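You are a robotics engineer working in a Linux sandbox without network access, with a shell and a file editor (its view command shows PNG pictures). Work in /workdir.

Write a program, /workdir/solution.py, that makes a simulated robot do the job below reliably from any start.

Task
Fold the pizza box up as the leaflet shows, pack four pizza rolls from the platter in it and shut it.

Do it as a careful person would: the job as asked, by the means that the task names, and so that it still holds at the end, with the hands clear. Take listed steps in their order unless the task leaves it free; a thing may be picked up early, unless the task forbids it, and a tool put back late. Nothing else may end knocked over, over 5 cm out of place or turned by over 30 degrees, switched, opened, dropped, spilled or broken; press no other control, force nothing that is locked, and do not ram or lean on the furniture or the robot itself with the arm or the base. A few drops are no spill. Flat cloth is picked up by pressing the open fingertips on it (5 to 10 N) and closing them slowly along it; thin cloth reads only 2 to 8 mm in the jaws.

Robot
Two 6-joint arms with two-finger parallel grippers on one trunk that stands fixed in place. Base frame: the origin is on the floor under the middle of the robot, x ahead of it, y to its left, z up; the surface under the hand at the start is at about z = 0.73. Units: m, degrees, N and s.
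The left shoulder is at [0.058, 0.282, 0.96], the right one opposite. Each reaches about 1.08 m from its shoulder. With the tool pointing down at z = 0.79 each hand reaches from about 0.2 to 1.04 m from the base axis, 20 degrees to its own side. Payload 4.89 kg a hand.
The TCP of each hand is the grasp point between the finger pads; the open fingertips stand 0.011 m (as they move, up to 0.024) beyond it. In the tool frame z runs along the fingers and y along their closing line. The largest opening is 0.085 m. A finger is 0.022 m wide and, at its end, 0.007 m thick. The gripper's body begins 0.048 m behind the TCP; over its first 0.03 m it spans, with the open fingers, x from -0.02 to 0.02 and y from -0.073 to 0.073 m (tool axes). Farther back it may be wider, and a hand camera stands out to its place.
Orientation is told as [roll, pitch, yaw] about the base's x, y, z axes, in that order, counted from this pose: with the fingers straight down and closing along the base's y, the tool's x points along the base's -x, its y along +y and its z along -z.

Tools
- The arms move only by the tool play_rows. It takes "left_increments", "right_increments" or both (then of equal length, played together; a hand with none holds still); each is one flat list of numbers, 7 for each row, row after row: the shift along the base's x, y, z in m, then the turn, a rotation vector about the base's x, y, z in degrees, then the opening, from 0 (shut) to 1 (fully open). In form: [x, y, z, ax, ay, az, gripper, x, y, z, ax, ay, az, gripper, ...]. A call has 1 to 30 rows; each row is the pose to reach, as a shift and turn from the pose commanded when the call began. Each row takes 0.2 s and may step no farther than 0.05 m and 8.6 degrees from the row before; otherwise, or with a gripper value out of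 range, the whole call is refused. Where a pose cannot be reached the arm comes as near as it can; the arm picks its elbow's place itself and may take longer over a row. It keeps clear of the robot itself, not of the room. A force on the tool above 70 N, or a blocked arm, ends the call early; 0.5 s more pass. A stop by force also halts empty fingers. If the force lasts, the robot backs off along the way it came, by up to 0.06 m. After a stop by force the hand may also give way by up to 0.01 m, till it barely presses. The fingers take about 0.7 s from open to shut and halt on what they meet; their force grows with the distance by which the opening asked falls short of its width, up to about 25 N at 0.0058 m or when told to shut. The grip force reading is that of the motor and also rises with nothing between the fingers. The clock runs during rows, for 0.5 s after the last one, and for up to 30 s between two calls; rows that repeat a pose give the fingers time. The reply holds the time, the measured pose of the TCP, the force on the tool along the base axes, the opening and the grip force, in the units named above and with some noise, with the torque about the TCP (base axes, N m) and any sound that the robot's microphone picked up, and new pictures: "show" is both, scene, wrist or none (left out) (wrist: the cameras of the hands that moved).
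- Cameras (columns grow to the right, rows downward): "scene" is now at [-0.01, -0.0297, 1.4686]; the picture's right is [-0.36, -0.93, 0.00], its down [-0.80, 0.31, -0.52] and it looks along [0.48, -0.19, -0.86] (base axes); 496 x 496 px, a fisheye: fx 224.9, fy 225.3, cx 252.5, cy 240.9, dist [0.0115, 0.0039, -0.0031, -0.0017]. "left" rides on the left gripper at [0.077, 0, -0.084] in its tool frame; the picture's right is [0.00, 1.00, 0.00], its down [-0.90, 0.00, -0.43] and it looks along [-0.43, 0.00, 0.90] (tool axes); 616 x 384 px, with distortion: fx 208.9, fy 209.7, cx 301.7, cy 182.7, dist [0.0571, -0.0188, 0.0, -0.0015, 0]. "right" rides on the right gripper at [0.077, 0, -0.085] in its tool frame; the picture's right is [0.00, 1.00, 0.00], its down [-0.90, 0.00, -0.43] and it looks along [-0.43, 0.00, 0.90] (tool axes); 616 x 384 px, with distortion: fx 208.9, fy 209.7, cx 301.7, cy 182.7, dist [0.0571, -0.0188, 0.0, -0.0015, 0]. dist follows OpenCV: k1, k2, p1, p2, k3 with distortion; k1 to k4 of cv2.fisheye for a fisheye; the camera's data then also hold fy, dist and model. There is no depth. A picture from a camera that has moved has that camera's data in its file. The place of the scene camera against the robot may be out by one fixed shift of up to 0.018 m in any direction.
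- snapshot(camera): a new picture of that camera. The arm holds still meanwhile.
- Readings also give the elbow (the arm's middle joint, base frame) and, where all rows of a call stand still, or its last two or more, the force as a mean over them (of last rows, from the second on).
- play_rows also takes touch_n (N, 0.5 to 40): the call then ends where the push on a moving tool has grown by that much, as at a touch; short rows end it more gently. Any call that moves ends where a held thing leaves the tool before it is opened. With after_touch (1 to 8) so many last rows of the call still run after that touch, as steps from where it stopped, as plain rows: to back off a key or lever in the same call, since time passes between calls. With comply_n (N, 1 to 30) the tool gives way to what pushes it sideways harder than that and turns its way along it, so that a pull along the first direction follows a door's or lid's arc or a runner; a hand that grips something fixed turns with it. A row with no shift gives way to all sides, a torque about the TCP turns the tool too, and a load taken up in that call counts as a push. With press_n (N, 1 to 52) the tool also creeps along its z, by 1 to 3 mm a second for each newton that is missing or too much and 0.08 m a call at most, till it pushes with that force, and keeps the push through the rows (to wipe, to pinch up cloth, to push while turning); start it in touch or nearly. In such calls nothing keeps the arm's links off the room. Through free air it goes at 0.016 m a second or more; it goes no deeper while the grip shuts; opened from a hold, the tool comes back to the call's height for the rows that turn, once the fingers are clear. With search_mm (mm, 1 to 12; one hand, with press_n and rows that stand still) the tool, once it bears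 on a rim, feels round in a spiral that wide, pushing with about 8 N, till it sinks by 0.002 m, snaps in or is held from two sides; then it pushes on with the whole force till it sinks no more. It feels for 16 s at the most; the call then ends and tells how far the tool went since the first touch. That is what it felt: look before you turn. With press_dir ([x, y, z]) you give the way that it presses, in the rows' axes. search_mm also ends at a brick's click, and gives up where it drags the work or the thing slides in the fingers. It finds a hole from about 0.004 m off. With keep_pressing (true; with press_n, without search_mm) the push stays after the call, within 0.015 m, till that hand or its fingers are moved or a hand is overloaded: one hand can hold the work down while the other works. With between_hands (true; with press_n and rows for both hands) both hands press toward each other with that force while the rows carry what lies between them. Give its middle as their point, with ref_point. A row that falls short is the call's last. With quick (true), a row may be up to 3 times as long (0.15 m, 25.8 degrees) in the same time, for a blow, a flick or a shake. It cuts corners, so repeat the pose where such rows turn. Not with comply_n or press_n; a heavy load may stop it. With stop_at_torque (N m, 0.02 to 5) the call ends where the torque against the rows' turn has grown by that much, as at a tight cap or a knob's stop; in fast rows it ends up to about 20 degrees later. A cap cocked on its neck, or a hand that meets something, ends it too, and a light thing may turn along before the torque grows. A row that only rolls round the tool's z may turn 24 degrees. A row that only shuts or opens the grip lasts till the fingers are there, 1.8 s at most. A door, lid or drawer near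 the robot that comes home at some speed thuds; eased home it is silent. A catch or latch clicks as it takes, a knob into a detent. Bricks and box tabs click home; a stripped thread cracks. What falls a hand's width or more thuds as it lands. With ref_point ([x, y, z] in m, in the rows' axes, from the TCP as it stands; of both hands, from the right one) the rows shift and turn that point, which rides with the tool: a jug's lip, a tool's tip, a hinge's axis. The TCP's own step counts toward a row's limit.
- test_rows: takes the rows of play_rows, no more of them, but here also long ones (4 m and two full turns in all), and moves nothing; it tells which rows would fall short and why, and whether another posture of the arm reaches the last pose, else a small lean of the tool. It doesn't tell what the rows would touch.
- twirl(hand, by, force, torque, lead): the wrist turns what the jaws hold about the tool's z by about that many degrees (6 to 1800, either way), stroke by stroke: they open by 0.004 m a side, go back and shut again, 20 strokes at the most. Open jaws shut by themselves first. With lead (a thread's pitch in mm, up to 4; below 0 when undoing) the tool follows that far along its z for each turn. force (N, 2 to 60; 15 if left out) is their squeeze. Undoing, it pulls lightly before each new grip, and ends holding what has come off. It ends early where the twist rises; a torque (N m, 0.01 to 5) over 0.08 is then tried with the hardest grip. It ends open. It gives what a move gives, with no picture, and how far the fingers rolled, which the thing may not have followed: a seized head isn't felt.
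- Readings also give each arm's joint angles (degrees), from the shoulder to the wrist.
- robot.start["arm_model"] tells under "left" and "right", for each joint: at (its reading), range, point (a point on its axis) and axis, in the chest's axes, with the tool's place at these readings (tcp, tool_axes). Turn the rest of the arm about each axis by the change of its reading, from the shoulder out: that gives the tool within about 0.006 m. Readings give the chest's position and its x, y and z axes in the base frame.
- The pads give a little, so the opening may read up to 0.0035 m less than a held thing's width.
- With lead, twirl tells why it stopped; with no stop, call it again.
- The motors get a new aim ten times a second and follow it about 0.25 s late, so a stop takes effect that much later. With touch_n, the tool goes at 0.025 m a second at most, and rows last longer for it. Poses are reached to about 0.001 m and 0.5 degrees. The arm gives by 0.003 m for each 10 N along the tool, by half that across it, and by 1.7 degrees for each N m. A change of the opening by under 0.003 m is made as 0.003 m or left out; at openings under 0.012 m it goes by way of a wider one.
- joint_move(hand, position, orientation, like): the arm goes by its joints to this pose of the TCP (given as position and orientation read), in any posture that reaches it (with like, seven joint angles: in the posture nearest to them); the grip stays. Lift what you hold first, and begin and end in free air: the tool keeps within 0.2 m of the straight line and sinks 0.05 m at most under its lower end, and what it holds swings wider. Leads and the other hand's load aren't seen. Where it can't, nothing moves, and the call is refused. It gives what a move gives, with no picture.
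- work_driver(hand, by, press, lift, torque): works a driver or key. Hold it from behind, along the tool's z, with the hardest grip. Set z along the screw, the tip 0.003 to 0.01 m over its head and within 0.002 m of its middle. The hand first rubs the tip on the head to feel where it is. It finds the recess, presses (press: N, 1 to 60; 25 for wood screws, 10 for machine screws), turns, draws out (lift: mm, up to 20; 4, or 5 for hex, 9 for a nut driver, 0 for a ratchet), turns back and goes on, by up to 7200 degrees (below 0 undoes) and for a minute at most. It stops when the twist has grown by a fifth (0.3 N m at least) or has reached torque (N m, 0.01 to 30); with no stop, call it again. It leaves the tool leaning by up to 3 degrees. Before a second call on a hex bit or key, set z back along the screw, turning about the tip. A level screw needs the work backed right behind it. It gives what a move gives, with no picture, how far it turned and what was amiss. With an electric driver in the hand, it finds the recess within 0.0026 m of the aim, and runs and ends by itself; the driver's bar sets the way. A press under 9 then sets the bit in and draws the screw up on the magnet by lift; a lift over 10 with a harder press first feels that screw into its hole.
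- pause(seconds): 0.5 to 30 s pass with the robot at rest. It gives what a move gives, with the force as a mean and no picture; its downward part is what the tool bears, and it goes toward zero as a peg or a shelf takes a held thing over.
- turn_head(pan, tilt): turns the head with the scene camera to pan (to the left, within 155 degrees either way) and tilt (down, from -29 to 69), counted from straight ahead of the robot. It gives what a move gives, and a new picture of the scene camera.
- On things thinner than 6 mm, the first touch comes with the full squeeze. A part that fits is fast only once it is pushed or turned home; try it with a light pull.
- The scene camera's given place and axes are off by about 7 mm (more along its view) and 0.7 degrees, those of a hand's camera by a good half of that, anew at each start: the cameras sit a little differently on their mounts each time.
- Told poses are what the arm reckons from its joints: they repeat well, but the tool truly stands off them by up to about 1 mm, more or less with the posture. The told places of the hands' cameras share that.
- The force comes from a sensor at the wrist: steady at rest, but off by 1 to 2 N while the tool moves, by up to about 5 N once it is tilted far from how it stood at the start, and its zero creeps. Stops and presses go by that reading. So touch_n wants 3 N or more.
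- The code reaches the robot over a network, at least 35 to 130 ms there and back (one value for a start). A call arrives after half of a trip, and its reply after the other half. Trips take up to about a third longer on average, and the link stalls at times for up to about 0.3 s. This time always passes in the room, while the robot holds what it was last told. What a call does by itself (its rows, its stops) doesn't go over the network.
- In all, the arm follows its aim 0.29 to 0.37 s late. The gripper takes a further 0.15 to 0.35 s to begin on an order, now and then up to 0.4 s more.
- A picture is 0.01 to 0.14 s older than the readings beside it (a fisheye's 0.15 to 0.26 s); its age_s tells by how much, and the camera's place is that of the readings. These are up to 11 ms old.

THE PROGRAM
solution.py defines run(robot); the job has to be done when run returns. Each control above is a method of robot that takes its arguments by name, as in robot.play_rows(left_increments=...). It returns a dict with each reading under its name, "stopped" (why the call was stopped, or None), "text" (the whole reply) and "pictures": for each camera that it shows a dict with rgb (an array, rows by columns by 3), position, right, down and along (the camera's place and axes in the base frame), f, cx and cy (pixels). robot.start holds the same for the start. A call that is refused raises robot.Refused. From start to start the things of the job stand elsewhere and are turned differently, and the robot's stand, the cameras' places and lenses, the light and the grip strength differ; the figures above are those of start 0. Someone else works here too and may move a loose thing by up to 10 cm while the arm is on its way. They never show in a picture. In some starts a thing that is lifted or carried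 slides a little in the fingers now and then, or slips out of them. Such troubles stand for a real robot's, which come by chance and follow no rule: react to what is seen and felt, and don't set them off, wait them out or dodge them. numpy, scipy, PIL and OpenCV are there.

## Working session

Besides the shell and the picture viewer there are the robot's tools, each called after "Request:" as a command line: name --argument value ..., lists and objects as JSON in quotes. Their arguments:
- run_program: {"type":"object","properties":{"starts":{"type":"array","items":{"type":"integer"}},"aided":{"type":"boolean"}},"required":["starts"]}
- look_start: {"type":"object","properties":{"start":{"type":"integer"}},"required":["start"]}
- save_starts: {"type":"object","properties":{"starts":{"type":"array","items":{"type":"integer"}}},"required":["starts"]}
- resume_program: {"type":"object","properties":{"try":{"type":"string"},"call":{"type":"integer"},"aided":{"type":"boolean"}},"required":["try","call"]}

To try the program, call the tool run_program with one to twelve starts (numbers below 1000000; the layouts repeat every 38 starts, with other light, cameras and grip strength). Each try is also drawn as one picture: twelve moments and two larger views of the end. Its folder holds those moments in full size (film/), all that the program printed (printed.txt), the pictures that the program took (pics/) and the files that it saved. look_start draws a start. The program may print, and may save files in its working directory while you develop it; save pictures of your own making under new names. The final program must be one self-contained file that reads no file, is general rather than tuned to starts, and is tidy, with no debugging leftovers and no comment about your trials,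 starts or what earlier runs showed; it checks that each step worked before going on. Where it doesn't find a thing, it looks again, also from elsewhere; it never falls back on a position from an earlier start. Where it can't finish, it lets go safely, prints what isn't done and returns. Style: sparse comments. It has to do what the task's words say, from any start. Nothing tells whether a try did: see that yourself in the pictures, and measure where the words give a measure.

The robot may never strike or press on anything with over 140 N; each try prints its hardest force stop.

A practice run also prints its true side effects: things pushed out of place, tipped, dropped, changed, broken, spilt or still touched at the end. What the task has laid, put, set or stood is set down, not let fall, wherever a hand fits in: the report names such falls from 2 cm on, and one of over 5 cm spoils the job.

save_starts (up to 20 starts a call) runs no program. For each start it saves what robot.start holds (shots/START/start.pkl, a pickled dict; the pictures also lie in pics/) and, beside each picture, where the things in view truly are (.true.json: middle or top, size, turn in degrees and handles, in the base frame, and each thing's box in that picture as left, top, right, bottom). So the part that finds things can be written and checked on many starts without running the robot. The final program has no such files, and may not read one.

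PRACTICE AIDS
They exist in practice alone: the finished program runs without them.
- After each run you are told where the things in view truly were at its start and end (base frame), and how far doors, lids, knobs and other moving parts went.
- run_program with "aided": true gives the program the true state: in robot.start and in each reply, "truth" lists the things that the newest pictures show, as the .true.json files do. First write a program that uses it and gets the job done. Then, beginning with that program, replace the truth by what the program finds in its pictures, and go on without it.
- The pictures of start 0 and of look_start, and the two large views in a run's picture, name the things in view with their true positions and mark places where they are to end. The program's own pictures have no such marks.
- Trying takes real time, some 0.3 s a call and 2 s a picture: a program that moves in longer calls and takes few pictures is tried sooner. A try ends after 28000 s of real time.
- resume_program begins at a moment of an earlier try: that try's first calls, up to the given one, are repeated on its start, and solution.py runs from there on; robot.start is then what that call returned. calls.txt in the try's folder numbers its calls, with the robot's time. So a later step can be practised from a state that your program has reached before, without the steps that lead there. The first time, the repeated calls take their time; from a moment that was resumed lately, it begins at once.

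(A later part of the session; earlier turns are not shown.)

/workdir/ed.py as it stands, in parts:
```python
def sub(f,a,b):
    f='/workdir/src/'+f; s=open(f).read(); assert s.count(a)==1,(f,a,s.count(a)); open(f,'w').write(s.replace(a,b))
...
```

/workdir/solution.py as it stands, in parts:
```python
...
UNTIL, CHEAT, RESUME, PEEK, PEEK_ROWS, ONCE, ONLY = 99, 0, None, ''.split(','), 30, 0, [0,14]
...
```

```bash
cd /workdir && cat src/z_dev.py src/y_run.py build.sh rep.sh mv.sh t16.py dev.py ed.py
```

```text
# ---------------------------------------------------------------- DEV HARNESS
import pickle, time, os, traceback
import builtins
LOG = open('log.txt', 'w')
def print(*a, **k):
    builtins.print(*a, **{'file': LOG, 'flush': True, **k})
np.set_printoptions(precision=4, suppress=True, linewidth=200)
TN = {'back wall': 'back', 'left back ear': ('ear', -1, 1), 'right back ear': ('ear', 1, 1), 'left front ear': ('ear', -1, -1),
      'right front ear': ('ear', 1, -1), 'lid': 'lid', 'left lid wing': ('wing', -1), 'right lid wing': ('wing', 1),
      'left side': ('side', -1), 'right side': ('side', 1), 'lid flap': 'flap', 'inner wall': 'inner', 'wall top': 'top', 'front wall': 'front'}
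SHORT = dict(zip([*TN.values(), 'base'], 'BW LBE RBE LFE RFE LID LW RW LS RS FL IW WT FW TILT'.split()))


class Spy:
    def __init__(s, robot, calls):
        s.r, s.start, s.Refused, s.calls, s.T, s.pics, s.rolls, s.t = robot, robot.start, robot.Refused, calls, {}, [], [], 0
        s.log = open('moves.txt', 'w'); s.bench = None; s.path = []; s.seen = {}; s.note(robot.start)

    def note(s, r):
        s.t = r.get('t', s.t)
        if r.get('pictures'):
            s.pics += list(r['pictures'].items())
            for x in r.get('truth') or []:
                if x['name'] == 'pizza roll':
                    s.rolls = [q for q in s.rolls if np.hypot(*np.subtract(q['centre'][:2], x['centre'][:2])) > .03] + [x]
                else:
                    s.T[x['name']] = dict(x, t=s.t)

    def __getattr__(s, name):
        def call(**k):
            peek = name == 'play_rows' and peeking()
            if peek: k['show'] = 'wrist'
            r = getattr(s.r, name)(**k); s.calls += 1; s.note(r)
            if name == 'play_rows' and s.bench and s.bench.box:
                s.path.append((s.calls, s.bench.box.pose.copy(), {h: (s.bench.hands.aim[h].position, s.bench.hands.aim[h].axes) for h in HANDS}, k))
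            if name != 'snapshot' and s.bench and s.bench.box:
                B = turn(Z, s.bench.box.pose[2]); o = place(s.bench.box.pose, [0, 0, 0]); f = lambda v: '(' + ' '.join('%.1f' % x for x in v) + ')'
                who = [fr.name for fr in traceback.extract_stack() if fr.name not in ('call', 'move', 'perform', 'run', '<module>', '_run_code', '_run_module_code', 'run_path', '_run_module_as_main')][-2:]
                a = '#%d t%.0f %s' % (s.calls, r['t'], '.'.join(who))
                for h in HANDS:
                    R = Rotation.from_euler('xyz', r[h + '_orientation'], degrees=True).as_matrix() @ tool(180)
                    tip = Pose(r[h + '_position'], R, min(OPEN, r[h + '_finger_gap'])).tip()
                    a += ' %s%s F%s g%.1f' % (h[0].upper(), f(B.T @ (tip - o) * 1000), f(B.T @ r[h + '_wrist_force']), r[h + '_finger_gap'] * 1000) + (' f%.1f' % r[h + '_finger_force'] if h == LEFT else '')
                ex = [l[:110] for l in r['text'].split('\n') if 'heard' in l or 'short by' in l]
                if r.get('stopped'): ex.append(r['stopped'][:90])
                if peek and s.truebox():
                    tb = s.truebox(); e = B.T @ [*(tb.pose - s.bench.box.pose)[:2], 0] * 1000
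                    a += ' box(%.0f %.0f %.0f)' % (e[0], e[1], wrap(tb.pose[2] - s.bench.box.pose[2])) + ''.join(' %s=%.0f' % (SHORT[n], tb.angles[n]) for n in SHORT if abs(tb.angles[n] - s.seen.get(n, 0)) > 1)
                    s.seen.update({n: v for n, v in tb.angles.items() if abs(v - s.seen.get(n, 0)) > 1})
                print(a, *ex, file=s.log, flush=True)
                ex = [x for x in ex if 'held thing' not in x]
                if ex: print('   #%d' % s.calls, '.'.join(who), *ex)
            return r
        return call

    def truebox(s):
        if 'pizza box' not in s.T: return None
        T = s.T; b = T['pizza box']; yaw = b['yaw']
        K = {'back wall': (0, .0915), 'front wall': (0, -.0915), 'left side': (-.0865, 0), 'right side': (.0865, 0), 'lid': (0, .1425), 'lid flap': (0, .3155)}
        A = [(0, 0)]; Bq = [b['centre'][:2]]
        for k, v in K.items():
            x = T.get('pizza box ' + k)
            if x and abs(x['pivot'][2] - .7315) < .002 and abs(x['t'] - b['t']) < 1.5: A.append(v); Bq.append(x['pivot'][:2])
        A = np.array(A, float); Bq = np.array(Bq)
        if len(A) > 2:
            a = (A - A.mean(0)) @ [1, 1j]; c = (Bq - Bq.mean(0)) @ [1, 1j]
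            yaw += np.clip(wrap(np.degrees(np.angle((c * a.conj()).sum())) - yaw), -.5, .5)
        o = (Bq - A @ turn(Z, yaw)[:2, :2].T).mean(0)
        box = Box((*o, yaw)).changed({v: T['pizza box ' + k]['now'] for k, v in TN.items() if 'pizza box ' + k in T})
        box.fresh = [v for k, v in TN.items() if 'pizza box ' + k in T and abs(T['pizza box ' + k]['t'] - s.t) < .9]
        if b.get('tilt'): box.angles['base'] = b['tilt']; box.angles['back'] -= b['tilt']
        return box


def peeking():
    names = [fr.name for fr in traceback.extract_stack()]
    return any(n in PEEK for n in names) and not any(n in names for n in ('travel', 'hold', 'let_go'))


_move = Hands.move
def move(s, *a, **k):
    global ROWS_PER_CALL
    ROWS_PER_CALL = PEEK_ROWS if peeking() else 30
    return _move(s, *a, **k)
Hands.move = move


_track = track
def track(views, box, names=(), tolerance=1.5, ground=None):
    k = dict(tolerance=tolerance); names = list(names)
    spy = SPY[0]; t0 = time.time(); got = _track(views, box, names, ground=ground, **k); true = spy.truebox()
    who = [fr.name for fr in traceback.extract_stack() if fr.name not in ('track', 'look', 'perform', 'run', '<module>')][-1]
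    pickle.dump(dict(pics=[(v.name, v.picture, spy.bench.cameras[v.name].mount.copy(), spy.bench.cameras[v.name].tint) for v in views], prior=vars(box),
                     names=names, true=true and vars(true), who=who, k=k), open('look%03d.pkl' % spy.calls, 'wb'))
    a = '  #%d t%.0f %s' % (spy.calls, spy.t, who); bad = got is None
    if got: a += ' %d/%d' % agreement(views, got, **k)
    else: a += ' LOST'
    if got and true:
        e = turn(Z, true.pose[2]).T @ [*(got.pose - true.pose)[:2], 0] * 1000
        a += ' err %.1f %.1f %.1f' % (e[0], e[1], wrap(got.pose[2] - true.pose[2])); bad = np.abs(e).max() > 4
        bad |= any(abs(got.angles[n] - true.angles[n]) > 10 for n in names if n in true.fresh)
    if got and not true: a += ' %s' % got.pose + ''.join(' %s=%.0f' % (SHORT[n], got.angles[n]) for n in names)
    if true:
        ref = got or box
        a += ''.join(' %s=%.0f/%.0f' % (SHORT[n], ref.angles[n], true.angles[n]) for n in SHORT if (n in names or abs(ref.angles[n] - true.angles[n]) > 4) and n in true.fresh + ['base'])
    print(a + (' BAD' if bad else ''), '%.1fs' % (time.time() - t0))
    if bad and true and CHEAT and spy.bench.tolerance < 3:
        true.pose[2] = box.pose[2] + wrap(true.pose[2] - box.pose[2])
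        true = Box(true.pose, box.changed({n: true.angles[n] for n in true.fresh + ['base'] if abs(true.angles[n] - box.angles[n]) > 2}).angles)
        return true
    return got


_find_rolls = find_rolls
def find_rolls(view, middle, *a):
    spy = SPY[0]; got = _find_rolls(view, middle, *a); true = np.array([x['centre'][:2] for x in spy.rolls] or [[9, 9]])
    who = [fr.name for fr in traceback.extract_stack()][-2]
    c = spy.bench.cameras[view.name]
    pickle.dump(dict(pics=[(view.name, view.picture, c.mount.copy(), c.tint)], prior=vars(spy.bench.box), middle=middle, true=None, rolls=true, who=who), open('roll%03d.pkl' % spy.calls, 'wb'))
    print('  #%d t%.0f %s' % (spy.calls, spy.t, who), *['(%.0f %.0f)e%.0f' % (*in_box_frame(spy.bench.box, g) * 1000, min(99, np.linalg.norm(true - g, axis=1).min() * 1000)) for g in got])
    return got


SPY = [None]
def run(robot):
    state = pickle.load(open(RESUME, 'rb')) if RESUME else None
    spy = SPY[0] = Spy(robot, state['calls'] if state else 0)
    if state:
        bench = Bench.__new__(Bench); bench.robot = spy; bench.unsure = set(); bench.tolerance = 2.0; bench.attempt = 0
        robot.start['arm_model'] = state.get('model') or pickle.load(open('/workdir/shots/25/start.pkl', 'rb'))['arm_model']; bench.hands = Hands(spy)
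        mk = lambda C, d: (lambda o: (o.__dict__.update(d), o)[1])(C.__new__(C))
        bench.__dict__.update(state['plain']); bench.tolerance = 2.0
        bench.hands.arms = {h: mk(Arm, d) for h, d in state['arms'].items()}; bench.cameras = {h: mk(Camera, d) for h, d in state['cameras'].items()}
        bench.box = mk(Box, state['box']); bench.ground = mk(Ground, state['ground']); bench.hands.aim = {h: mk(Pose, d) for h, d in state['aim'].items()}
        spy.T = state['T']
    else:
        bench = Bench(spy)
    spy.bench = bench
    global ATTEMPTS
    if ONCE: ATTEMPTS = 1
    for index, step in enumerate(STEPS):
        if state and index < state['index'] or ONLY and index not in ONLY: continue
        if ONLY and step[1]: step = step[0], FOLDING, *step[2:]
        if index:
            pickle.dump(dict(index=index, calls=spy.calls, model=robot.start['arm_model'], arms={h: vars(a) for h, a in bench.hands.arms.items()}, cameras={h: vars(a) for h, a in bench.cameras.items()},
                             box=vars(bench.box), ground=vars(bench.ground), aim={h: vars(a) for h, a in bench.hands.aim.items()}, T=spy.T,
                             plain={k: v for k, v in vars(bench).items() if k not in ('robot', 'hands', 'arms', 'cameras', 'box', 'ground')}), open('state%02d.pkl' % index, 'wb'))
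        pickle.dump(spy.path, open('path.pkl', 'wb'))
        if index >= UNTIL: return
        print('[%d] #%d t%.0f %s' % (index, spy.calls, spy.t, step[0]), bench.box.pose.round(3) if bench.box else '')
        if not perform(bench, *step):
            print('Not done:', step[0]); builtins.print('Not done:', step[0]); return
    pickle.dump(spy.path, open('path.pkl', 'wb')); print('ALL DONE #%d t%.0f' % (spy.calls, spy.t)); builtins.print('ALL DONE')


# ---------------------------------------------------------------- the job

ATTEMPTS = 4
STEPS = [
    ('place the blank', None, set_up),
    ('raise the left side', FOLDING, raise_side, -1),
    ('raise the right side', FOLDING, raise_side, 1),
    ('fold in the left back ear', FOLDING, fold_ear, -1, 1),
    ('fold in the right back ear', FOLDING, fold_ear, 1, 1),
    ('fold in the left front ear', FOLDING, fold_ear, -1, -1),
    ('fold in the right front ear', FOLDING, fold_ear, 1, -1),
    ('raise the front wall', FOLDING, raise_front),
    ('roll the front wall over', FOLDING, roll_over),
    ('raise the back wall', CREASING, raise_back),
    ('fold the flap', CREASING, crease_flap),
    ('fold the left wing', CREASING, crease_wing, -1),
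    ('fold the right wing', CREASING, crease_wing, 1),
    ('raise the lid', SHUTTING, raise_lid),
    ('pack the rolls', SHUTTING, pack_rolls),
    ('tuck the wings in', SHUTTING, tuck_wings),
    ('shut the lid', SHUTTING, shut_lid),
]


def perform(bench, title, stage, step, *arguments):
    for bench.attempt in range(ATTEMPTS):
        try:
            if stage and bench.attempt:
                bench.look_again()
            if stage:
                slide_to_workplace(bench, stage)
            step(bench, *arguments)
            bench.unsure.clear()
            return True
        except (Setback, bench.robot.Refused) as setback:
            print(f'{title}: {setback}')
            bench.withdraw()
    return False


def run(robot):
    bench = Bench(robot)
    for index, step in enumerate(STEPS):
        if not perform(bench, *step):
            print('Not done:', ', '.join(title for title, *_ in STEPS[index:]))
            return
    print('The box is folded, packed and shut.')
#!/bin/bash
# [PEEK=fn,fn ROWS=5 ONCE=1] build.sh final | build.sh dev [until] [cheat] [runNo stage]
cd /workdir
cat src/[a-y]_*.py > solution.py
if [ "$1" = dev ]; then
  R=None; if [ -n "$4" ]; then R="'$(ls -d /workdir/runs/$4_* | grep "start${S}" | head -1)/state$(printf %02d $5).pkl'"; python3 -c "
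import pickle;print('resume',$R,'call',pickle.load(open($R,'rb'))['calls'])"; fi
  printf "\nUNTIL, CHEAT, RESUME, PEEK, PEEK_ROWS, ONCE, ONLY = ${2:-99}, ${3:-0}, $R, '$PEEK'.split(','), ${ROWS:-30}, ${ONCE:-0}, [$ONLY]\n" >> solution.py
  cat src/z_dev.py >> solution.py
fi
python3 -m py_compile solution.py && wc -l solution.py
#!/bin/bash
# rep.sh RUN: troubles per start (repeats merged)
for d in /workdir/runs/$1_*; do echo "== $(basename $d) $(grep '^\[' $d/log.txt | tail -1 | cut -c1-70)"; grep -E 'BAD|^[a-zA-Z]|^   #' $d/log.txt | grep -vE 'survey|slide_blank [0-9]|slide_to_workplace [0-9]|put_roll stopped.*changed by|click' | sed -E 's/stopped in row ([0-9]+).*as much as was asked.*/touch \1/; s/out of reach, approached as far as the arm can: row [0-9]+//' | cut -c1-${2:-150} | awk '{k=$0; gsub(/#[0-9]+/,"",k); if(c[k]++<2) print}'; done
#!/bin/bash
# mv.sh [L|R|B] [from] [to] [run]: moves of the last run
d=$(ls -d /workdir/runs/${4} /workdir/runs/${4}* 2>/dev/null | head -1); [ -z "$4" ] && d=$(ls -d /workdir/runs/* | tail -1)
awk -v a=${2:-0} -v b=${3:-9999} '{n=substr($1,2)+0} n>=a&&n<=b' $d/moves.txt | sed -E 's/ stopped in row ([0-9]+).*held thing.*/ HT\1/; s/^(#[0-9]+ t[0-9]+) [a-z_]+\./\1 /' | { if [ "$1" = L ]; then sed -E 's/ R\([^)]*\) F\([^)]*\) g[0-9.]+//'; elif [ "$1" = R ]; then sed -E 's/ L\([^)]*\) F\([^)]*\) g[0-9.]+( f[-0-9.]+)?//'; else cat; fi; }
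from dev import *
import sys
for dn in sys.argv[1:]:
    for f in sorted(glob.glob('runs/%s/look*.pkl'%dn)):
        d=load(f)
        if d['k']['tolerance']>3: print(f[-7:-4],d['who'],'prior',d['prior'].pose.round(3),'true',d['true'].pose.round(3))
# dev helpers: loads the src parts as one module
import glob, numpy as np, cv2, json, pickle
from PIL import Image
src=''.join(open(f).read() for f in sorted(glob.glob('/workdir/src/[a-y]_*.py')))
exec(compile(src,'src','exec'))
np.set_printoptions(precision=4,suppress=True,linewidth=200)
import cam,os
def overlay(view,box,scale=2,reach=3):
    im=cv2.resize(view.picture['rgb'],None,fx=scale,fy=scale,interpolation=cv2.INTER_CUBIC)
    o=Outline(view,box); m=o.match(reach)
    for p,d,s in zip(o.pixels,m,o.seen):
        c=(0,200,0) if abs(d)<1.2 else (255,0,0) if s else (80,80,255)
        cv2.circle(im,tuple(int(x) for x in ((p+.5)*scale-.5)*16),int(16*1.3),c,-1,cv2.LINE_AA,4)
    return im if view.name=='scene' else im[::-1,::-1]
def sheet(ims,cols,path='tmp/a.png'):
    w=max(m.shape[1] for m in ims); h=max(m.shape[0] for m in ims)
    W=np.zeros((h*((len(ims)+cols-1)//cols),w*cols,3),np.uint8)
    for i,m in enumerate(ims): W[h*(i//cols):,w*(i%cols):][:m.shape[0],:m.shape[1]]=m
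    Image.fromarray(W).save(path)
def truepose(T):
    b=T['pizza box']; yaw=b['yaw']
    K={'back wall':(0,.0915),'front wall':(0,-.0915),'left side':(-.0865,0),'right side':(.0865,0),'lid':(0,.1425),'lid flap':(0,.3155)}
    A=[(0,0)];Bq=[b['centre'][:2]]
    for k,v in K.items():
        if 'pizza box '+k in T and abs(T['pizza box '+k]['pivot'][2]-.7315)<.002: A.append(v); Bq.append(T['pizza box '+k]['pivot'][:2])
    A=np.array(A,float);Bq=np.array(Bq)
    if len(A)>2:
        a=(A-A.mean(0))@[1,1j]; c=(Bq-Bq.mean(0))@[1,1j]; y2=np.degrees(np.angle((c*a.conj()).sum()))
        yaw+=np.clip(wrap(y2-yaw),-.5,.5)
    o=(Bq-A@turn(Z,yaw)[:2,:2].T).mean(0)
    return np.array([o[0],o[1],yaw])
SHORT=dict(zip(['back',('ear',-1,1),('ear',1,1),('ear',-1,-1),('ear',1,-1),'lid',('wing',-1),('wing',1),('side',-1),('side',1),'flap','inner','top','front','base'],'BW LBE RBE LFE RFE LID LW RW LS RS FL IW WT FW TILT'.split()))
LONG={v:k for k,v in SHORT.items()}
def load(f):
    if not f.endswith('pkl'):
        r,n=f.split('/'); f=glob.glob('/workdir/runs/%s_*/look%03d.pkl'%(r,int(n)))[0]
    d=pickle.load(open(f,'rb')); views=[]
    for name,pic,mount,tint in d['pics']:
        p0=os.path.dirname(f)+'/pics/000_%s.png'%name; c=Camera(name,cam.load(p0) if os.path.exists(p0) else pic); c.mount=mount; views.append(View(c,pic))
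    mk=lambda b:b and Box(b['pose'],b['angles'])
    d['views']=views; d['fresh']=d['true'] and d['true'].get('fresh'); d['prior']=mk(d['prior']); d['true']=mk(d['true']); return d
def ang(b,ref=None,thr=3): return ' '.join('%s=%.0f'%(SHORT[n],b.angles[n])+('/%.0f'%ref.angles[n] if ref else '') for n in SHORT if abs(b.angles[n]-(ref.angles[n] if ref else 0))>thr)
def wire(view,box,scale=3,crop=None,names=None):
    im=cv2.resize(view.picture['rgb'],None,fx=scale,fy=scale,interpolation=cv2.INTER_CUBIC); fr=box.frames(); o=view.camera()[0]
    for n in names or PANELS:
        R,s=fr[n]; c=PANELS[n].corners
        for dz,col in ((0,(255,0,0)),(CARD,(0,160,255))):
            pts=np.concatenate([np.linspace(a,b,12) for a,b in zip(c,np.roll(c,-1,0))])+[0,0,dz]
            p=view.project(pts@R.T+s)
            cv2.polylines(im,[np.int32(((p+.5)*scale-.5)*16)],True,col,1,cv2.LINE_AA,4)
    im=im if view.name=='scene' else im[::-1,::-1]
    return im if crop is None else im[crop[1]*scale:crop[3]*scale,crop[0]*scale:crop[2]*scale]
def ground_of(f):
    import os
    g=Ground.__new__(Ground); g.__dict__.update(pickle.load(open(sorted(glob.glob(os.path.dirname(f)+'/state*.pkl'))[0],'rb'))['ground']); return g
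def sub(f,a,b):
    f='/workdir/src/'+f; s=open(f).read(); assert s.count(a)==1,(f,a,s.count(a)); open(f,'w').write(s.replace(a,b))
def redef(f,name,text):
    import re
    f='/workdir/src/'+f; s=open(f).read()
    m=re.search(r'^( *)(def|class) %s\b'%name,s,re.M); ind=len(m[1]); lines=s[m.start():].split('\n'); k=1
    while k<len(lines) and (not lines[k].strip() or len(lines[k])-len(lines[k].lstrip())>ind): k+=1
    while not lines[k-1].strip(): k-=1
    open(f,'w').write(s[:m.start()]+'\n'.join([text.strip('\n')]+lines[k:]))
```

```bash
cd /workdir && cat src/h_pack.py src/i_shut.py
```

```text
# ---------------------------------------------------------------- packing

SPOTS = [(sx * 0.033, sy * 0.033 + 0.003) for sy in (1, -1) for sx in (-1, 1)]
AROUND_ROLL, ON_ROLL, OFF_ROLL = 0.072, 0.0478, 0.061
GRIP_HEIGHT = 0.008
MOST_TILT_IN_BOX = 20


def find_rolls(view, middle, ground, reach=0.24):
    """Centres of the rolls round a place: the discs that have a roll's colour at foot and top, and sauce."""
    cell = 0.002
    steps = span(reach, cell)
    cells = (middle[:2] + grid(steps, steps)).reshape(len(steps), len(steps), 2)
    likeness, heights = like_a_roll(view.rgb, view.level), (ROLL_FOOT + 0.004, ROLL_FOOT + ROLL_HEIGHT - 0.003)
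    foot, top = (np.nan_to_num(view.sample(view.project(np.insert(cells, 2, TABLE + height, 2)), likeness))
                 for height in heights)
    radius = np.hypot(*np.meshgrid(span(0.034, cell), span(0.034, cell)))
    disc, ring = radius < ROLL_RADIUS, (radius >= ROLL_RADIUS) & (radius < 0.034)
    kernel = disc / disc.sum() - ring / ring.sum()
    scores = cv2.filter2D(np.minimum(foot, top), -1, kernel, borderType=cv2.BORDER_CONSTANT)
    scores, rolls = cv2.GaussianBlur(scores, (0, 0), 1) * (ground.at(ground.table, cells) > 0), []
    while scores.max() > 0.3:
        centre = cells[np.unravel_index(scores.argmax(), scores.shape)]
        distance = np.linalg.norm(cells - centre, axis=2)
        scores[distance < 1.6 * ROLL_RADIUS] = 0
        if np.mean(top[distance < 0.7 * ROLL_RADIUS] > 0.9) > 0.4:
            rolls.append(centre)
    return np.reshape(rolls, (-1, 2))


def reach_for(bench, centre, others=(), above=0.0):
    """The pose that takes a roll with the least tilt and with room for the fingers, and that tilt."""
    arm, aim = bench.hands.arms[LEFT], bench.hands.aim[LEFT]
    cameras, tilts, sooner = grid(np.arange(0, 360, 4), np.arange(-24, 57, 2), [0, 0.004, 0.008, 0.012]).T
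    axes = tool(cameras) @ turn(Y, tilts)
    along, slant = axes[..., 2], np.abs(sin(tilts))[:, None]
    tips = (np.array([*centre, TABLE + GRIP_HEIGHT]) + (FINGER_HALF + 0.001) * slant * Z
            + (0.006 - sooner[:, None]) * along * [1, 1, 0])
    positions = tips - along * (finger_length(ON_ROLL) + above)
    margin = np.minimum(arm.margin(positions, axes), arm.margin(positions - 0.08 * along, axes))
    fingers = tips[:, None, :2] + np.array([-0.04, 0.04])[:, None] * axes[:, None, :2, 1]
    room = np.abs((np.abs(in_box_frame(bench.box, fingers)) - (HALF_X, HALF_Y)).max(-1)).min(1)
    for other in others:
        room = np.minimum(room, np.linalg.norm(fingers - other, axis=-1).min(1) - ROLL_RADIUS)
    room = np.minimum(room, bench.ground.at(bench.ground.leaflet, positions + axes @ [0.08, 0, -0.09]) - 0.03)
    wrist = arm.posture(positions, axes)[1]
    rolling = np.abs(wrist - arm.posture(aim.position, aim.axes)[1]) + 30 * np.maximum(0, np.abs(wrist) - 145)
    costs = (np.abs(tilts) + 2000 * sooner + 0.03 * rolling + 3000 * np.maximum(0, 0.022 - room)
             + 600 * np.maximum(0, 0.012 - margin) + 1000 * (margin < 0))
    best = costs.argmin()
    if margin[best] < 0:
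        raise Setback('a roll is out of reach')
    return Pose(positions[best], axes[best], AROUND_ROLL), abs(tilts[best])


def look_for_rolls(bench):
    """Look for rolls over the platter, then over the table round it and round the box."""
    ground, box = bench.ground, bench.box.pose[:2]
    platter = ground.corner + ground.CELL * np.array(divmod(ground.platter.argmin(), ground.SIZE))[::-1]
    for middle, distance in ((platter, 0.15), (platter, 0.28), ((platter + box) / 2, 0.28), (box, 0.3)):
        with contextlib.suppress(Setback):
            bench.hands.travel({LEFT: reach_for(bench, middle, above=distance)[0].opened(OPEN)}, HOVER)
        rolls = find_rolls(bench.view(LEFT), middle, ground, 0.1 + distance)
        if len(unpacked(bench, rolls)):
            return rolls
    raise Setback('no more rolls are found')


def free_spots(bench):
    """Look into the box; returns the empty spots and the rolls in sight."""
    for _ in range(3):
        bench.hands.travel({LEFT: bench.lookout(LEFT, 0.02, 0.14).opened(OPEN)}, HOVER)
        views = [bench.view(hand) for hand in HANDS]
        if bench.look(views, np.inf) < 0.02:
            break
    view, rolls = views[0], find_rolls(views[0], bench.box.pose, bench.ground)
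    tops = np.c_[SPOTS, np.full(4, CARD + ROLL_HEIGHT)][:, None] + grid(span(0.012, 0.004), span(0.012, 0.004), [0])
    red, _, blue = np.moveaxis(view.sample(view.project(place(bench.box.pose, tops)), view.rgb), -1, 0)
    filled = np.mean(blue < 0.6 * red, 1) > 0.6
    askew = (np.linalg.norm(in_box_frame(bench.box, unpacked(bench, rolls))[:, None] - SPOTS, axis=2) < 0.035).any(0)
    return [spot for spot, done in zip(SPOTS, filled & ~askew) if not done], rolls


def unpacked(bench, rolls):
    """Those of the rolls that are not on a spot: first any that lie askew in the box, then the nearest."""
    local = in_box_frame(bench.box, rolls)
    loose = np.linalg.norm(local[:, None] - SPOTS, axis=2).min(1) >= 0.014
    order = np.linalg.norm(rolls - bench.hands.arms[LEFT].base[:2], axis=1) - (np.abs(local).max(1) < HALF_X)
    return rolls[loose][order[loose].argsort()]


def take_roll(bench, rolls):
    """Take the next roll, where it is seen from close by; returns where it lay and the tilt of the tool."""
    hands, centre = bench.hands, unpacked(bench, rolls)[0]
    for _ in range(4):
        others = [roll for roll in rolls if np.linalg.norm(roll - centre) > ROLL_RADIUS]
        pose, tilt = reach_for(bench, centre, others)
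        hover = pose.shifted(-0.08 * pose.axes[:, 2])
        hands.travel({LEFT: hover}, 0.085)
        rolls = find_rolls(bench.view(LEFT), centre, bench.ground)
        loose = unpacked(bench, rolls)
        if not len(loose):
            return None
        seen = loose[np.linalg.norm(loose - centre, axis=1).argmin()]
        shift, centre = np.r_[seen - centre, 0], seen
        if np.linalg.norm(shift) < 0.006 and hands.arms[LEFT].margin(pose.position + shift, pose.axes) > -0.002:
            break
    else:
        return None
    pose = pose.shifted(shift)
    hands.move({LEFT: [hover.shifted(shift), pose.shifted(-0.027 * pose.axes[:, 2])]}, 0.02)
    hands.move({LEFT: [pose]}, SLOW, touch_n=4)
    short = np.linalg.norm(hands.aim[LEFT].position - pose.position)
    if 0.001 < short < 0.009:
        # a fingertip has come down on the platter's rim, and gets past it closer to the roll
        hands.grip(LEFT, OFF_ROLL)
        hands.move({LEFT: [pose.opened(OFF_ROLL)]}, SLOW, touch_n=4)
    if short < 0.009 and grip_roll(hands):
        return centre, tilt
    hands.grip(LEFT, AROUND_ROLL)
    hands.back_off(LEFT, 0.08)
    return None


def grip_roll(hands):
    """Close lightly on a roll; tells whether the fingers come to rest with something between them."""
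    hands.move({LEFT: [hands.aim[LEFT].opened(ON_ROLL)]})
    felt = []
    for _ in range(10):
        hands.wait(0.5)
        felt.append((hands.measured(LEFT).gap, hands.reading[LEFT + '_finger_force']))
        gaps, forces = np.transpose(felt[-3:])
        if len(gaps) == 3 and np.ptp(gaps) < 0.001 and forces.max() < 6:
            return forces.mean() > 0.4
    return False


def put_roll(bench, goal, tilt):
    """Carry the roll low, though over the other rolls and the walls of the box, and set it down."""
    hands = bench.hands
    start, goal = hands.aim[LEFT], goal.opened(ON_ROLL)

    def raised(pose):
        distance = np.abs(in_box_frame(bench.box, pose.tip()[:2])).max()
        height = np.interp(distance, [0.15, 0.19], [0.072, 0.045]) + ROLL_RADIUS * sin(min(tilt, MOST_TILT_IN_BOX))
        return hands.within_reach(LEFT, pose.shifted(Z * (TABLE + height - pose.tip()[2])))

    lifted = start.shifted(-0.02 * start.axes[:, 2])
    rows = hands.rows({LEFT: [lifted, hands.halfway(LEFT, lifted, goal), goal]}, 0.03)
    hands.move({LEFT: [lifted, raised(lifted)] + [raised(row[LEFT]) for row in rows[1:]]}, 0.035, rest=1)
    if hands.measured(LEFT).gap < ON_ROLL + 0.0005 and hands.reading[LEFT + '_finger_force'] < 0.3:
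        return print('a roll has slipped out of the fingers')
    hands.move({LEFT: [goal.shifted(0.025 * Z)]}, 0.02)
    hands.move({LEFT: [goal]}, SLOW, touch_n=3)
    hands.grip(LEFT, OFF_ROLL)
    hands.back_off(LEFT, 0.075)


def pack_rolls(bench):
    near = None
    for _ in range(12):
        spots, rolls = free_spots(bench)
        if not spots:
            return
        if not (np.abs(in_box_frame(bench.box, unpacked(bench, rolls))) < HALF_X).all(1).any():
            rolls = look_for_rolls(bench)
        taken = take_roll(bench, rolls)
        if not taken:
            continue
        centre, tilt = taken
        if tilt > MOST_TILT_IN_BOX and near is not None and np.linalg.norm(near - centre) > 2 * ROLL_RADIUS:
            # too slanted to be set down between the walls: bring it nearer on the platter first
            put_roll(bench, bench.hands.aim[LEFT].shifted(np.r_[near - centre, 0]), 0)
            continue
        near = centre if near is None else near
        x, y = spots[0]
        height = GRIP_HEIGHT + CARD - ROLL_FOOT + 0.8 * ROLL_RADIUS * sin(tilt)
        put_roll(bench, fingertip(bench.box, (x, y, height), tool(-90 + 45 * np.sign(x * y)), ON_ROLL), tilt)
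    raise Setback('the rolls are not all in the box')


# ---------------------------------------------------------------- shutting

def on_lid(box, lid, x, along, above=0.0, back=90):
    """Box-frame point on the outer face of the lid, at these angles of the lid and the back wall."""
    return box.changed({'back': back, 'lid': lid}).point('lid', (x, HALF_Y + WALL + along, -above))


def block(bench, hand, height):
    """Set a hand's fingertips against its own end of the box, so that the box cannot slide that way."""
    sy = END[hand]

    def pose(away):
        return fingertip(bench.box, (0, sy * (HALF_Y + away), height), tool(CAMERA_SIDE[hand], (0, sy), 25), 0.07,
                         edge=-sy * Y)

    bench.hands.travel({hand: pose(0.03).shifted(0.05 * Z)}, HOVER if hand == LEFT else bench.clearance())
    bench.hands.move({hand: [pose(0.02), pose(0.002)]}, STEADY, rest=1)
    return [pose(0.025), pose(0.025).shifted(0.09 * Z)]


def inspect_lid(bench):
    """Look at a lid that is nearly shut, with the fingers together so that they do not hide its edges."""
    bench.hands.travel({hand: bench.lookout(hand, END[hand] * 0.12, 0.18).opened(0.015) for hand in HANDS}, 0.18)
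    bench.look()


def tuck_wings(bench):
    """Tip the lid forward, push a wing in with each hand and lower the lid until the sides hold the wings."""
    hands = bench.hands
    bench.look()
    if bench.angle('back') > 75 and bench.angle('lid') > 55:
        return
    box, back, lid = bench.box, bench.angle('back'), min(bench.angle('lid'), 35)

    def pose(hand, lid, out, above=0.0, back=90, along=0.15, lean=37):
        """The inner fingertip on the lid and the outer one beside the wing."""
        sx = -END[hand]
        axes = turn(X, -min(55, 0.6 * (180 - back - lid))) @ tool(CAMERA_SIDE[hand], (sx, 0), lean)
        point = on_lid(box, lid, sx * (LID_X + CARD / 2 + out - 0.05 * cos(37)), along, above, back)
        return fingertip(box, point, axes, 0.05, -sx * X, -Y)

    def both(*places):
        return {hand: [pose(hand, *place) for place in places] for hand in HANDS}

    unblock = block(bench, LEFT, 0.02)
    bench.travel({RIGHT: pose(RIGHT, lid, 0.022, 0.04, back, 0.22, 12)})
    bench.expect({'back': 50, 'lid': 22})
    rising = [pose(RIGHT, lid, 0.022, 0, b, lean=np.interp(b, [back, 90], [12, 37])) for b in np.linspace(back, 90, 10)]
    hands.move({RIGHT: [pose(RIGHT, lid, 0.022, 0.03, back, lean=12)] + rising + [pose(RIGHT, 35, 0.022)]}, 0.02, rest=1)
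    hands.move({LEFT: unblock}, 0.03)
    hands.move({LEFT: [pose(LEFT, 35, 0.03, 0.04, along=0.25), pose(LEFT, 35, 0.026, 0.03), pose(LEFT, 35, 0.022, 0.012)]}, 0.03)
    for push in (-0.009, -0.013, -0.016):
        hands.move(both((35, 0.022), (35, push)), SLOW, rest=1)
        lowered = hands.move(both(*((a, push) for a in range(38, 71, 4))), SLOW, touch_n=7)
        if lowered:
            break
        hands.move(both((35, push), (35, 0.022)), SLOW)
    last = 70 if lowered else 35
    hands.move(both((last, 0.022), (last, 0.03, 0.06)), STEADY, rest=1)
    if not lowered:
        raise Setback('a wing catches on its side')
    bench.box = bench.box.changed({'back': 90, 'lid': 68, **dict.fromkeys(WINGS, 88)})
    inspect_lid(bench)
    if bench.angle('back') < 75 or bench.angle('lid') < 55:
        bench.expect(dict.fromkeys(WINGS, 64))
        raise Setback('the wings do not hold the lid')


def shut_lid(bench):
    """Guide the flap in behind the front wall and press the lid home."""
    hands, box = bench.hands, bench.box

    def guiding(lid, out, above=0.0):
        """The inner fingertip on the lid and the outer one in front of the flap."""
        point = on_lid(box, lid, 0, LID_LENGTH + CARD / 2 + out - 0.04 * cos(32), above)
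        return fingertip(box, point, tool(0, (0, -1), lid - 58), 0.04, Y)

    def pressing(height):
        return fingertip(box, (0, -0.06, height), tool(-90), 0.07)

    unblock = block(bench, RIGHT, 0.04)
    lid = bench.angle('lid')
    bench.expect({'back': 90})
    if lid < 80:
        bench.travel({LEFT: guiding(lid, 0.018, 0.045)})
        hands.move({LEFT: [guiding(lid, 0.018, 0.005), guiding(70, 0.014), guiding(70, -0.007)]}, SLOW, rest=1)
        lowered = hands.move({LEFT: [guiding(a, -0.007) for a in range(72, 81, 2)]}, 0.004, touch_n=6)
        hands.move({LEFT: [guiding(78, 0.012, 0.003), guiding(78, 0.015, 0.04)]}, STEADY, rest=1)
        if not lowered:
            raise Setback('the flap catches on the front wall')
    hands.travel({LEFT: pressing(0.1)}, HOVER)
    hands.move({LEFT: [pressing(0.085)]}, STEADY)
    hands.move({LEFT: [pressing(WALL + 0.0005)]}, SLOW, touch_n=10)
    hands.wait(4)
    bench.expect({'back': 90, 'lid': 90})
    hands.move({LEFT: [pressing(0.1)], RIGHT: unblock}, STEADY, rest=1)
    inspect_lid(bench)
    if bench.angle('back') < 84 or bench.angle('back') + bench.angle('lid') < 175:
        raise Setback('the lid does not stay shut')
```

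```bash
cd /workdir && ls runs | tail -20; for s in 69 61 18; do echo "== $s"; grep -E 'slide_blank' runs/056_start$s/moves.txt | head -14 | cut -c1-200; python3 t16.py 056_start$s; done
```

```text
050_start22
050_start5
051_start2
051_start22
052_start22
052_start5
053_start42
053_start45
053_start51
053_start61
053_start62
053_start65
053_start69
053_start72
056_start18
056_start42
056_start45
056_start61
056_start65
056_start69
== 69
#5 t11 slide_blank.travel L(139.4 -152.9 99.6) F(-0.4 0.1 0.4) g37.6 f0.0 R(-138.4 150.5 100.0) F(-0.7 -0.1 0.1) g36.8
#8 t13 slide_to_workplace.slide_blank L(-126.6 -220.3 20.8) F(0.3 -0.2 0.5) g37.6 f0.0 R(-50.2 185.3 20.8) F(0.1 0.3 0.5) g36.8
#9 t14 slide_to_workplace.slide_blank L(-126.6 -220.0 0.4) F(-0.2 0.3 0.4) g37.6 f0.0 R(-50.6 185.1 0.3) F(-0.1 0.4 1.0) g36.8
#10 t21 slide_to_workplace.slide_blank L(134.6 -148.1 0.3) F(-0.9 -0.1 0.2) g37.6 f0.2 R(-134.8 146.7 0.6) F(0.0 0.6 0.2) g36.8
#11 t23 slide_to_workplace.slide_blank L(140.1 -152.7 100.9) F(0.1 0.4 0.0) g37.6 f0.0 R(-139.5 151.2 100.4) F(-0.5 0.3 0.5) g36.8
#22 t38 slide_blank.travel L(140.3 -152.8 100.5) F(-0.6 0.1 0.6) g36.8 f0.0 R(-138.2 150.3 100.1) F(-0.5 -0.1 0.3) g37.6
#25 t40 slide_to_workplace.slide_blank L(-88.9 -218.0 20.0) F(-1.3 0.3 0.4) g36.8 f0.0 R(-57.2 192.3 20.2) F(-0.1 -0.1 0.3) g37.6
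#26 t42 slide_to_workplace.slide_blank L(-88.8 -218.4 -0.0) F(0.1 0.2 0.8) g36.8 f0.1 R(-57.1 192.3 0.2) F(-0.3 0.1 0.9) g37.6
#27 t48 slide_to_workplace.slide_blank L(134.6 -147.6 -0.1) F(-0.8 -0.7 -0.1) g36.8 f0.1 R(-135.6 146.3 0.2) F(0.3 0.4 0.5) g37.6
#28 t50 slide_to_workplace.slide_blank L(139.3 -151.7 99.9) F(-0.8 -0.0 -0.5) g36.8 f0.1 R(-139.7 151.0 100.7) F(0.2 0.3 -0.2) g37.6
#31 t53 slide_blank.travel L(138.9 -152.5 99.6) F(-0.2 0.4 0.2) g36.8 f0.0 R(-139.9 150.6 100.2) F(-0.2 0.2 0.5) g37.6
#34 t55 slide_to_workplace.slide_blank L(-76.8 -203.8 21.0) F(-0.8 0.5 0.9) g36.8 f0.1 R(-69.2 208.4 20.5) F(-0.3 -0.1 0.3) g37.6
#35 t57 slide_to_workplace.slide_blank L(-76.9 -204.1 0.3) F(0.0 0.6 0.6) g36.8 f0.1 R(-69.7 208.2 0.4) F(-0.7 0.2 0.7) g37.6
#36 t63 slide_to_workplace.slide_blank L(134.9 -148.2 0.2) F(-0.4 0.1 0.2) g36.8 f0.1 R(-134.9 146.3 0.3) F(0.1 1.0 0.0) g37.6
004 survey prior [ 0.668 -0.244 94.83 ] true [ 0.675 -0.244 95.5  ]
007 slide_blank prior [ 0.672 -0.238 95.149] true [ 0.675 -0.244 95.5  ]
013 slide_blank prior [  0.59   -0.208 149.161] true [  0.669  -0.239 101.716]
021 survey prior [  0.59   -0.208 149.161] true [  0.669  -0.239 101.745]
024 slide_blank prior [  0.662  -0.237 101.603] true [  0.669  -0.239 101.721]
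030 slide_blank prior [  0.6    -0.207 149.21 ] true [  0.673  -0.236 106.73 ]
033 slide_blank prior [  0.672  -0.232 106.347] true [  0.673  -0.236 106.663]
039 slide_blank prior [  0.61   -0.192 150.834] true [  0.703  -0.202 117.31 ]
042 slide_blank prior [  0.701  -0.199 116.993] true [  0.703  -0.202 117.393]
048 slide_blank prior [  0.59   -0.209 149.052] true [  0.696  -0.202 119.106]
051 slide_blank prior [  0.694  -0.2   118.778] true [  0.696  -0.202 119.094]
057 slide_blank prior [  0.59   -0.21  148.946] true [  0.681  -0.205 123.124]
065 survey prior [  0.68   -0.202 122.622] true [  0.681  -0.205 123.082]
068 slide_blank prior [  0.676  -0.201 122.841] true [  0.681  -0.205 123.093]
074 slide_blank prior [  0.59   -0.211 148.737] true [  0.67   -0.206 125.814]
077 slide_blank prior [  0.669  -0.203 125.361] true [  0.67   -0.206 125.841]
083 slide_blank prior [  0.58   -0.223 147.459] true [  0.657  -0.211 128.381]
086 slide_blank prior [  0.652  -0.205 129.29 ] true [  0.657  -0.211 128.36 ]
092 slide_blank prior [  0.57   -0.225 147.2  ] true [  0.639  -0.216 130.065]
095 slide_blank prior [  0.638  -0.213 129.471] true [  0.639  -0.216 130.198]
101 slide_blank prior [  0.58   -0.223 147.517] true [  0.63   -0.217 132.62 ]
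109 survey prior [  0.628  -0.213 132.106] true [  0.63   -0.217 132.617]
112 slide_blank prior [  0.623  -0.214 132.419] true [  0.63   -0.217 132.62 ]
118 slide_blank prior [  0.56   -0.234 146.239] true [  0.586  -0.231 140.589]
121 slide_blank prior [  0.585  -0.227 140.004] true [  0.586  -0.231 140.589]
127 slide_blank prior [  0.57   -0.227 147.014] true [  0.586  -0.23  140.882]
130 slide_blank prior [  0.585  -0.226 140.379] true [  0.586  -0.23  140.882]
136 slide_blank prior [  0.57   -0.226 147.101] true [  0.586  -0.229 141.157]
139 slide_blank prior [  0.585  -0.225 140.682] true [  0.586  -0.229 141.157]
145 slide_blank prior [  0.57   -0.225 147.231] true [  0.587  -0.228 141.381]
== 61
#5 t10 slide_blank.travel L(139.4 -153.3 99.3) F(-0.4 0.5 0.3) g37.0 f0.2 R(-139.6 150.6 100.0) F(-0.1 0.3 -0.8) g37.0
#8 t12 slide_to_workplace.slide_blank L(-34.4 -232.8 21.0) F(0.1 -0.1 0.6) g37.0 f0.0 R(-108.5 172.1 19.7) F(-0.7 0.3 -0.6) g37.0
#9 t13 slide_to_workplace.slide_blank L(-34.4 -233.2 1.1) F(0.3 0.6 0.9) g37.0 f0.0 R(-108.4 172.1 0.3) F(-0.5 0.1 -0.8) g37.0
#10 t18 slide_to_workplace.slide_blank L(134.5 -147.8 0.2) F(-0.4 0.1 0.1) g37.0 f0.1 R(-134.3 145.4 0.1) F(0.1 -0.1 -0.3) g37.0
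#11 t20 slide_to_workplace.slide_blank L(139.4 -152.4 100.8) F(-0.2 0.1 -0.2) g37.0 f0.0 R(-139.3 150.3 100.1) F(-0.7 -0.3 -0.6) g37.0
#14 t23 slide_blank.travel L(139.0 -152.3 100.6) F(-0.2 0.4 0.5) g37.0 f0.1 R(-139.4 150.9 100.1) F(0.6 -0.5 -0.4) g37.0
#17 t24 slide_to_workplace.slide_blank L(-5.5 -197.9 20.0) F(-0.5 0.2 0.7) g37.0 f0.0 R(-85.8 205.8 19.2) F(-0.4 0.0 -0.1) g37.0
#18 t26 slide_to_workplace.slide_blank L(-5.5 -198.2 0.4) F(0.4 0.1 0.9) g37.0 f0.1 R(-85.9 205.9 0.1) F(0.0 0.4 0.3) g37.0
#19 t31 slide_to_workplace.slide_blank L(135.2 -148.6 0.2) F(-0.7 0.2 0.0) g37.0 f0.0 R(-135.1 146.3 0.1) F(0.7 2.6 0.5) g37.0
#20 t32 slide_to_workplace.slide_blank L(139.0 -152.6 100.3) F(0.1 0.2 -0.3) g37.3 f0.2 R(-139.5 150.2 99.9) F(0.0 0.0 -1.0) g37.0
#23 t35 slide_blank.travel L(139.5 -152.8 100.5) F(0.0 0.6 0.3) g37.0 f0.2 R(-138.8 149.9 99.9) F(0.2 0.5 -0.2) g37.0
#26 t37 slide_to_workplace.slide_blank L(43.9 -239.8 19.2) F(-0.1 1.0 0.2) g37.3 f0.2 R(-156.4 121.2 20.0) F(-0.7 0.0 -0.2) g37.0
#27 t39 slide_to_workplace.slide_blank L(43.9 -239.4 -0.5) F(0.2 0.5 0.3) g37.0 f0.1 R(-156.8 121.2 0.1) F(0.1 -0.1 0.6) g37.0
#28 t44 slide_to_workplace.slide_blank L(135.0 -148.3 -0.1) F(-0.1 0.3 -0.2) g37.0 f0.0 R(-135.1 146.0 0.4) F(-0.5 -0.1 -0.1) g37.0
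004 survey prior [  0.673  -0.215 117.706] true [  0.676  -0.211 117.965]
007 slide_blank prior [  0.674  -0.211 117.787] true [  0.676  -0.211 117.932]
013 slide_blank prior [  0.6    -0.201 149.863] true [  0.668  -0.206 120.713]
016 slide_blank prior [  0.665  -0.209 120.441] true [  0.668  -0.207 120.655]
022 slide_blank prior [  0.63   -0.179 152.328] true [  0.676  -0.178 136.5  ]
025 slide_blank prior [  0.674  -0.181 136.267] true [  0.676  -0.178 136.5  ]
031 slide_blank prior [  0.6    -0.201 149.893] true [  0.624  -0.196 144.953]
034 slide_blank prior [  0.624  -0.196 144.72 ] true [  0.624  -0.196 144.953]
040 slide_blank prior [  0.61   -0.196 150.393] true [  0.618  -0.198 146.907]
048 survey prior [  0.618  -0.198 146.646] true [  0.618  -0.198 146.918]
051 slide_blank prior [  0.616  -0.197 146.625] true [  0.618  -0.198 146.907]
057 slide_blank prior [  0.6    -0.207 149.264] true [  0.615  -0.2   147.068]
060 slide_blank prior [  0.615  -0.2   146.701] true [  0.615  -0.2   147.068]
066 slide_blank prior [  0.61   -0.19  151.069] true [  0.614  -0.193 149.09 ]
069 slide_blank prior [  0.615  -0.193 148.708] true [  0.614  -0.193 149.09 ]
075 slide_blank prior [  0.6    -0.203 149.652] true [  0.612  -0.195 148.056]
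078 slide_blank prior [  0.613  -0.195 147.684] true [  0.612  -0.195 148.056]
084 slide_blank prior [  0.62   -0.185 151.599] true [  0.613  -0.186 151.427]
092 survey prior [  0.613  -0.186 151.145] true [  0.613  -0.187 151.449]
110 survey prior [  0.611  -0.185 151.219] true [  0.613  -0.187 151.449]
== 18
#5 t10 slide_blank.travel L(139.7 -152.8 99.7) F(-0.5 -0.2 0.4) g36.7 f0.1 R(-139.3 150.6 100.4) F(-0.4 0.2 0.1) g36.4
#8 t11 slide_to_workplace.slide_blank L(-24.8 -161.4 20.4) F(-0.1 0.3 0.7) g36.7 f0.0 R(-17.7 249.1 19.6) F(0.3 0.1 0.1) g36.4
#9 t13 slide_to_workplace.slide_blank L(-25.0 -161.3 0.8) F(-0.5 0.4 0.3) g36.7 f0.0 R(-17.5 249.1 -0.2) F(0.1 0.4 1.9) g36.4
#10 t17 slide_to_workplace.slide_blank L(134.6 -148.1 0.7) F(-0.5 0.1 -0.2) g36.7 f0.0 R(-134.9 145.0 -0.2) F(-0.3 0.5 0.0) g36.4
#11 t19 slide_to_workplace.slide_blank L(139.1 -152.7 100.3) F(-0.2 0.3 0.2) g36.7 f0.0 R(-139.3 150.2 99.5) F(-0.1 -0.0 0.1) g36.4
#14 t22 slide_blank.travel L(138.8 -152.2 100.3) F(-0.3 0.1 0.0) g36.7 f0.1 R(-138.9 149.8 99.3) F(-0.2 0.3 0.3) g36.4
#17 t23 slide_to_workplace.slide_blank L(49.3 -197.9 19.9) F(-0.5 0.4 0.4) g36.7 f0.1 R(-119.6 178.4 20.4) F(-0.1 0.4 0.3) g36.4
#18 t25 slide_to_workplace.slide_blank L(49.1 -198.4 0.4) F(-0.1 1.5 1.9) g36.7 f0.5 R(-119.5 178.4 -0.1) F(-0.0 0.1 0.6) g36.4
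#19 t28 slide_to_workplace.slide_blank L(135.2 -148.8 -0.1) F(0.1 0.5 0.1) g36.7 f0.1 R(-135.0 146.6 0.1) F(-0.2 1.7 0.3) g36.7
#20 t30 slide_to_workplace.slide_blank L(139.3 -152.9 100.7) F(-0.7 0.1 0.5) g36.7 f0.1 R(-138.9 150.4 100.1) F(-0.1 0.4 0.3) g36.4
#23 t32 slide_blank.travel L(139.0 -153.1 100.5) F(-0.4 0.6 0.2) g36.7 f0.1 R(-139.3 150.9 100.2) F(-0.2 0.4 0.5) g36.4
#26 t33 slide_to_workplace.slide_blank L(77.2 -205.5 19.9) F(-0.5 0.4 0.9) g36.7 f0.1 R(-137.1 146.1 19.7) F(0.1 0.6 0.4) g36.4
#27 t35 slide_to_workplace.slide_blank L(77.2 -205.8 0.2) F(0.3 0.9 2.8) g36.7 f0.0 R(-137.5 145.8 0.0) F(0.0 0.1 0.4) g36.4
#28 t38 slide_to_workplace.slide_blank L(135.2 -148.1 -0.5) F(-0.3 0.6 -0.1) g36.7 f0.0 R(-135.6 146.1 -0.2) F(-0.3 0.1 0.3) g36.4
004 survey prior [  0.637  -0.17  106.521] true [  0.638  -0.167 106.666]
007 slide_blank prior [  0.636  -0.167 106.68 ] true [  0.638  -0.167 106.699]
013 slide_blank prior [  0.64   -0.117 150.099] true [  0.687  -0.115 133.124]
016 slide_blank prior [  0.683  -0.116 132.911] true [  0.687  -0.115 133.124]
022 slide_blank prior [  0.65   -0.106 151.317] true [  0.683  -0.105 138.908]
025 slide_blank prior [  0.68   -0.106 138.992] true [  0.683  -0.105 138.908]
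031 slide_blank prior [  0.64   -0.116 150.206] true [  0.658  -0.115 146.061]
```

```bash
cd /workdir && python3 - <<'E'
from ed import *
sub('z_dev.py',"if bad and true and CHEAT","if UNTIL == 0.5 and who == 'slide_blank' and spy.calls > 10: raise SystemExit\n    if bad and true and CHEAT")
E
sed -i 's/if index >= UNTIL: return/if index >= UNTIL and index: return/' src/z_dev.py
sed -i 's/raise SystemExit/raise KeyError("end")/' src/z_dev.py
PEEK=slide_blank ROWS=3 ./build.sh dev 0.5
```

```text
1855 solution.py
```

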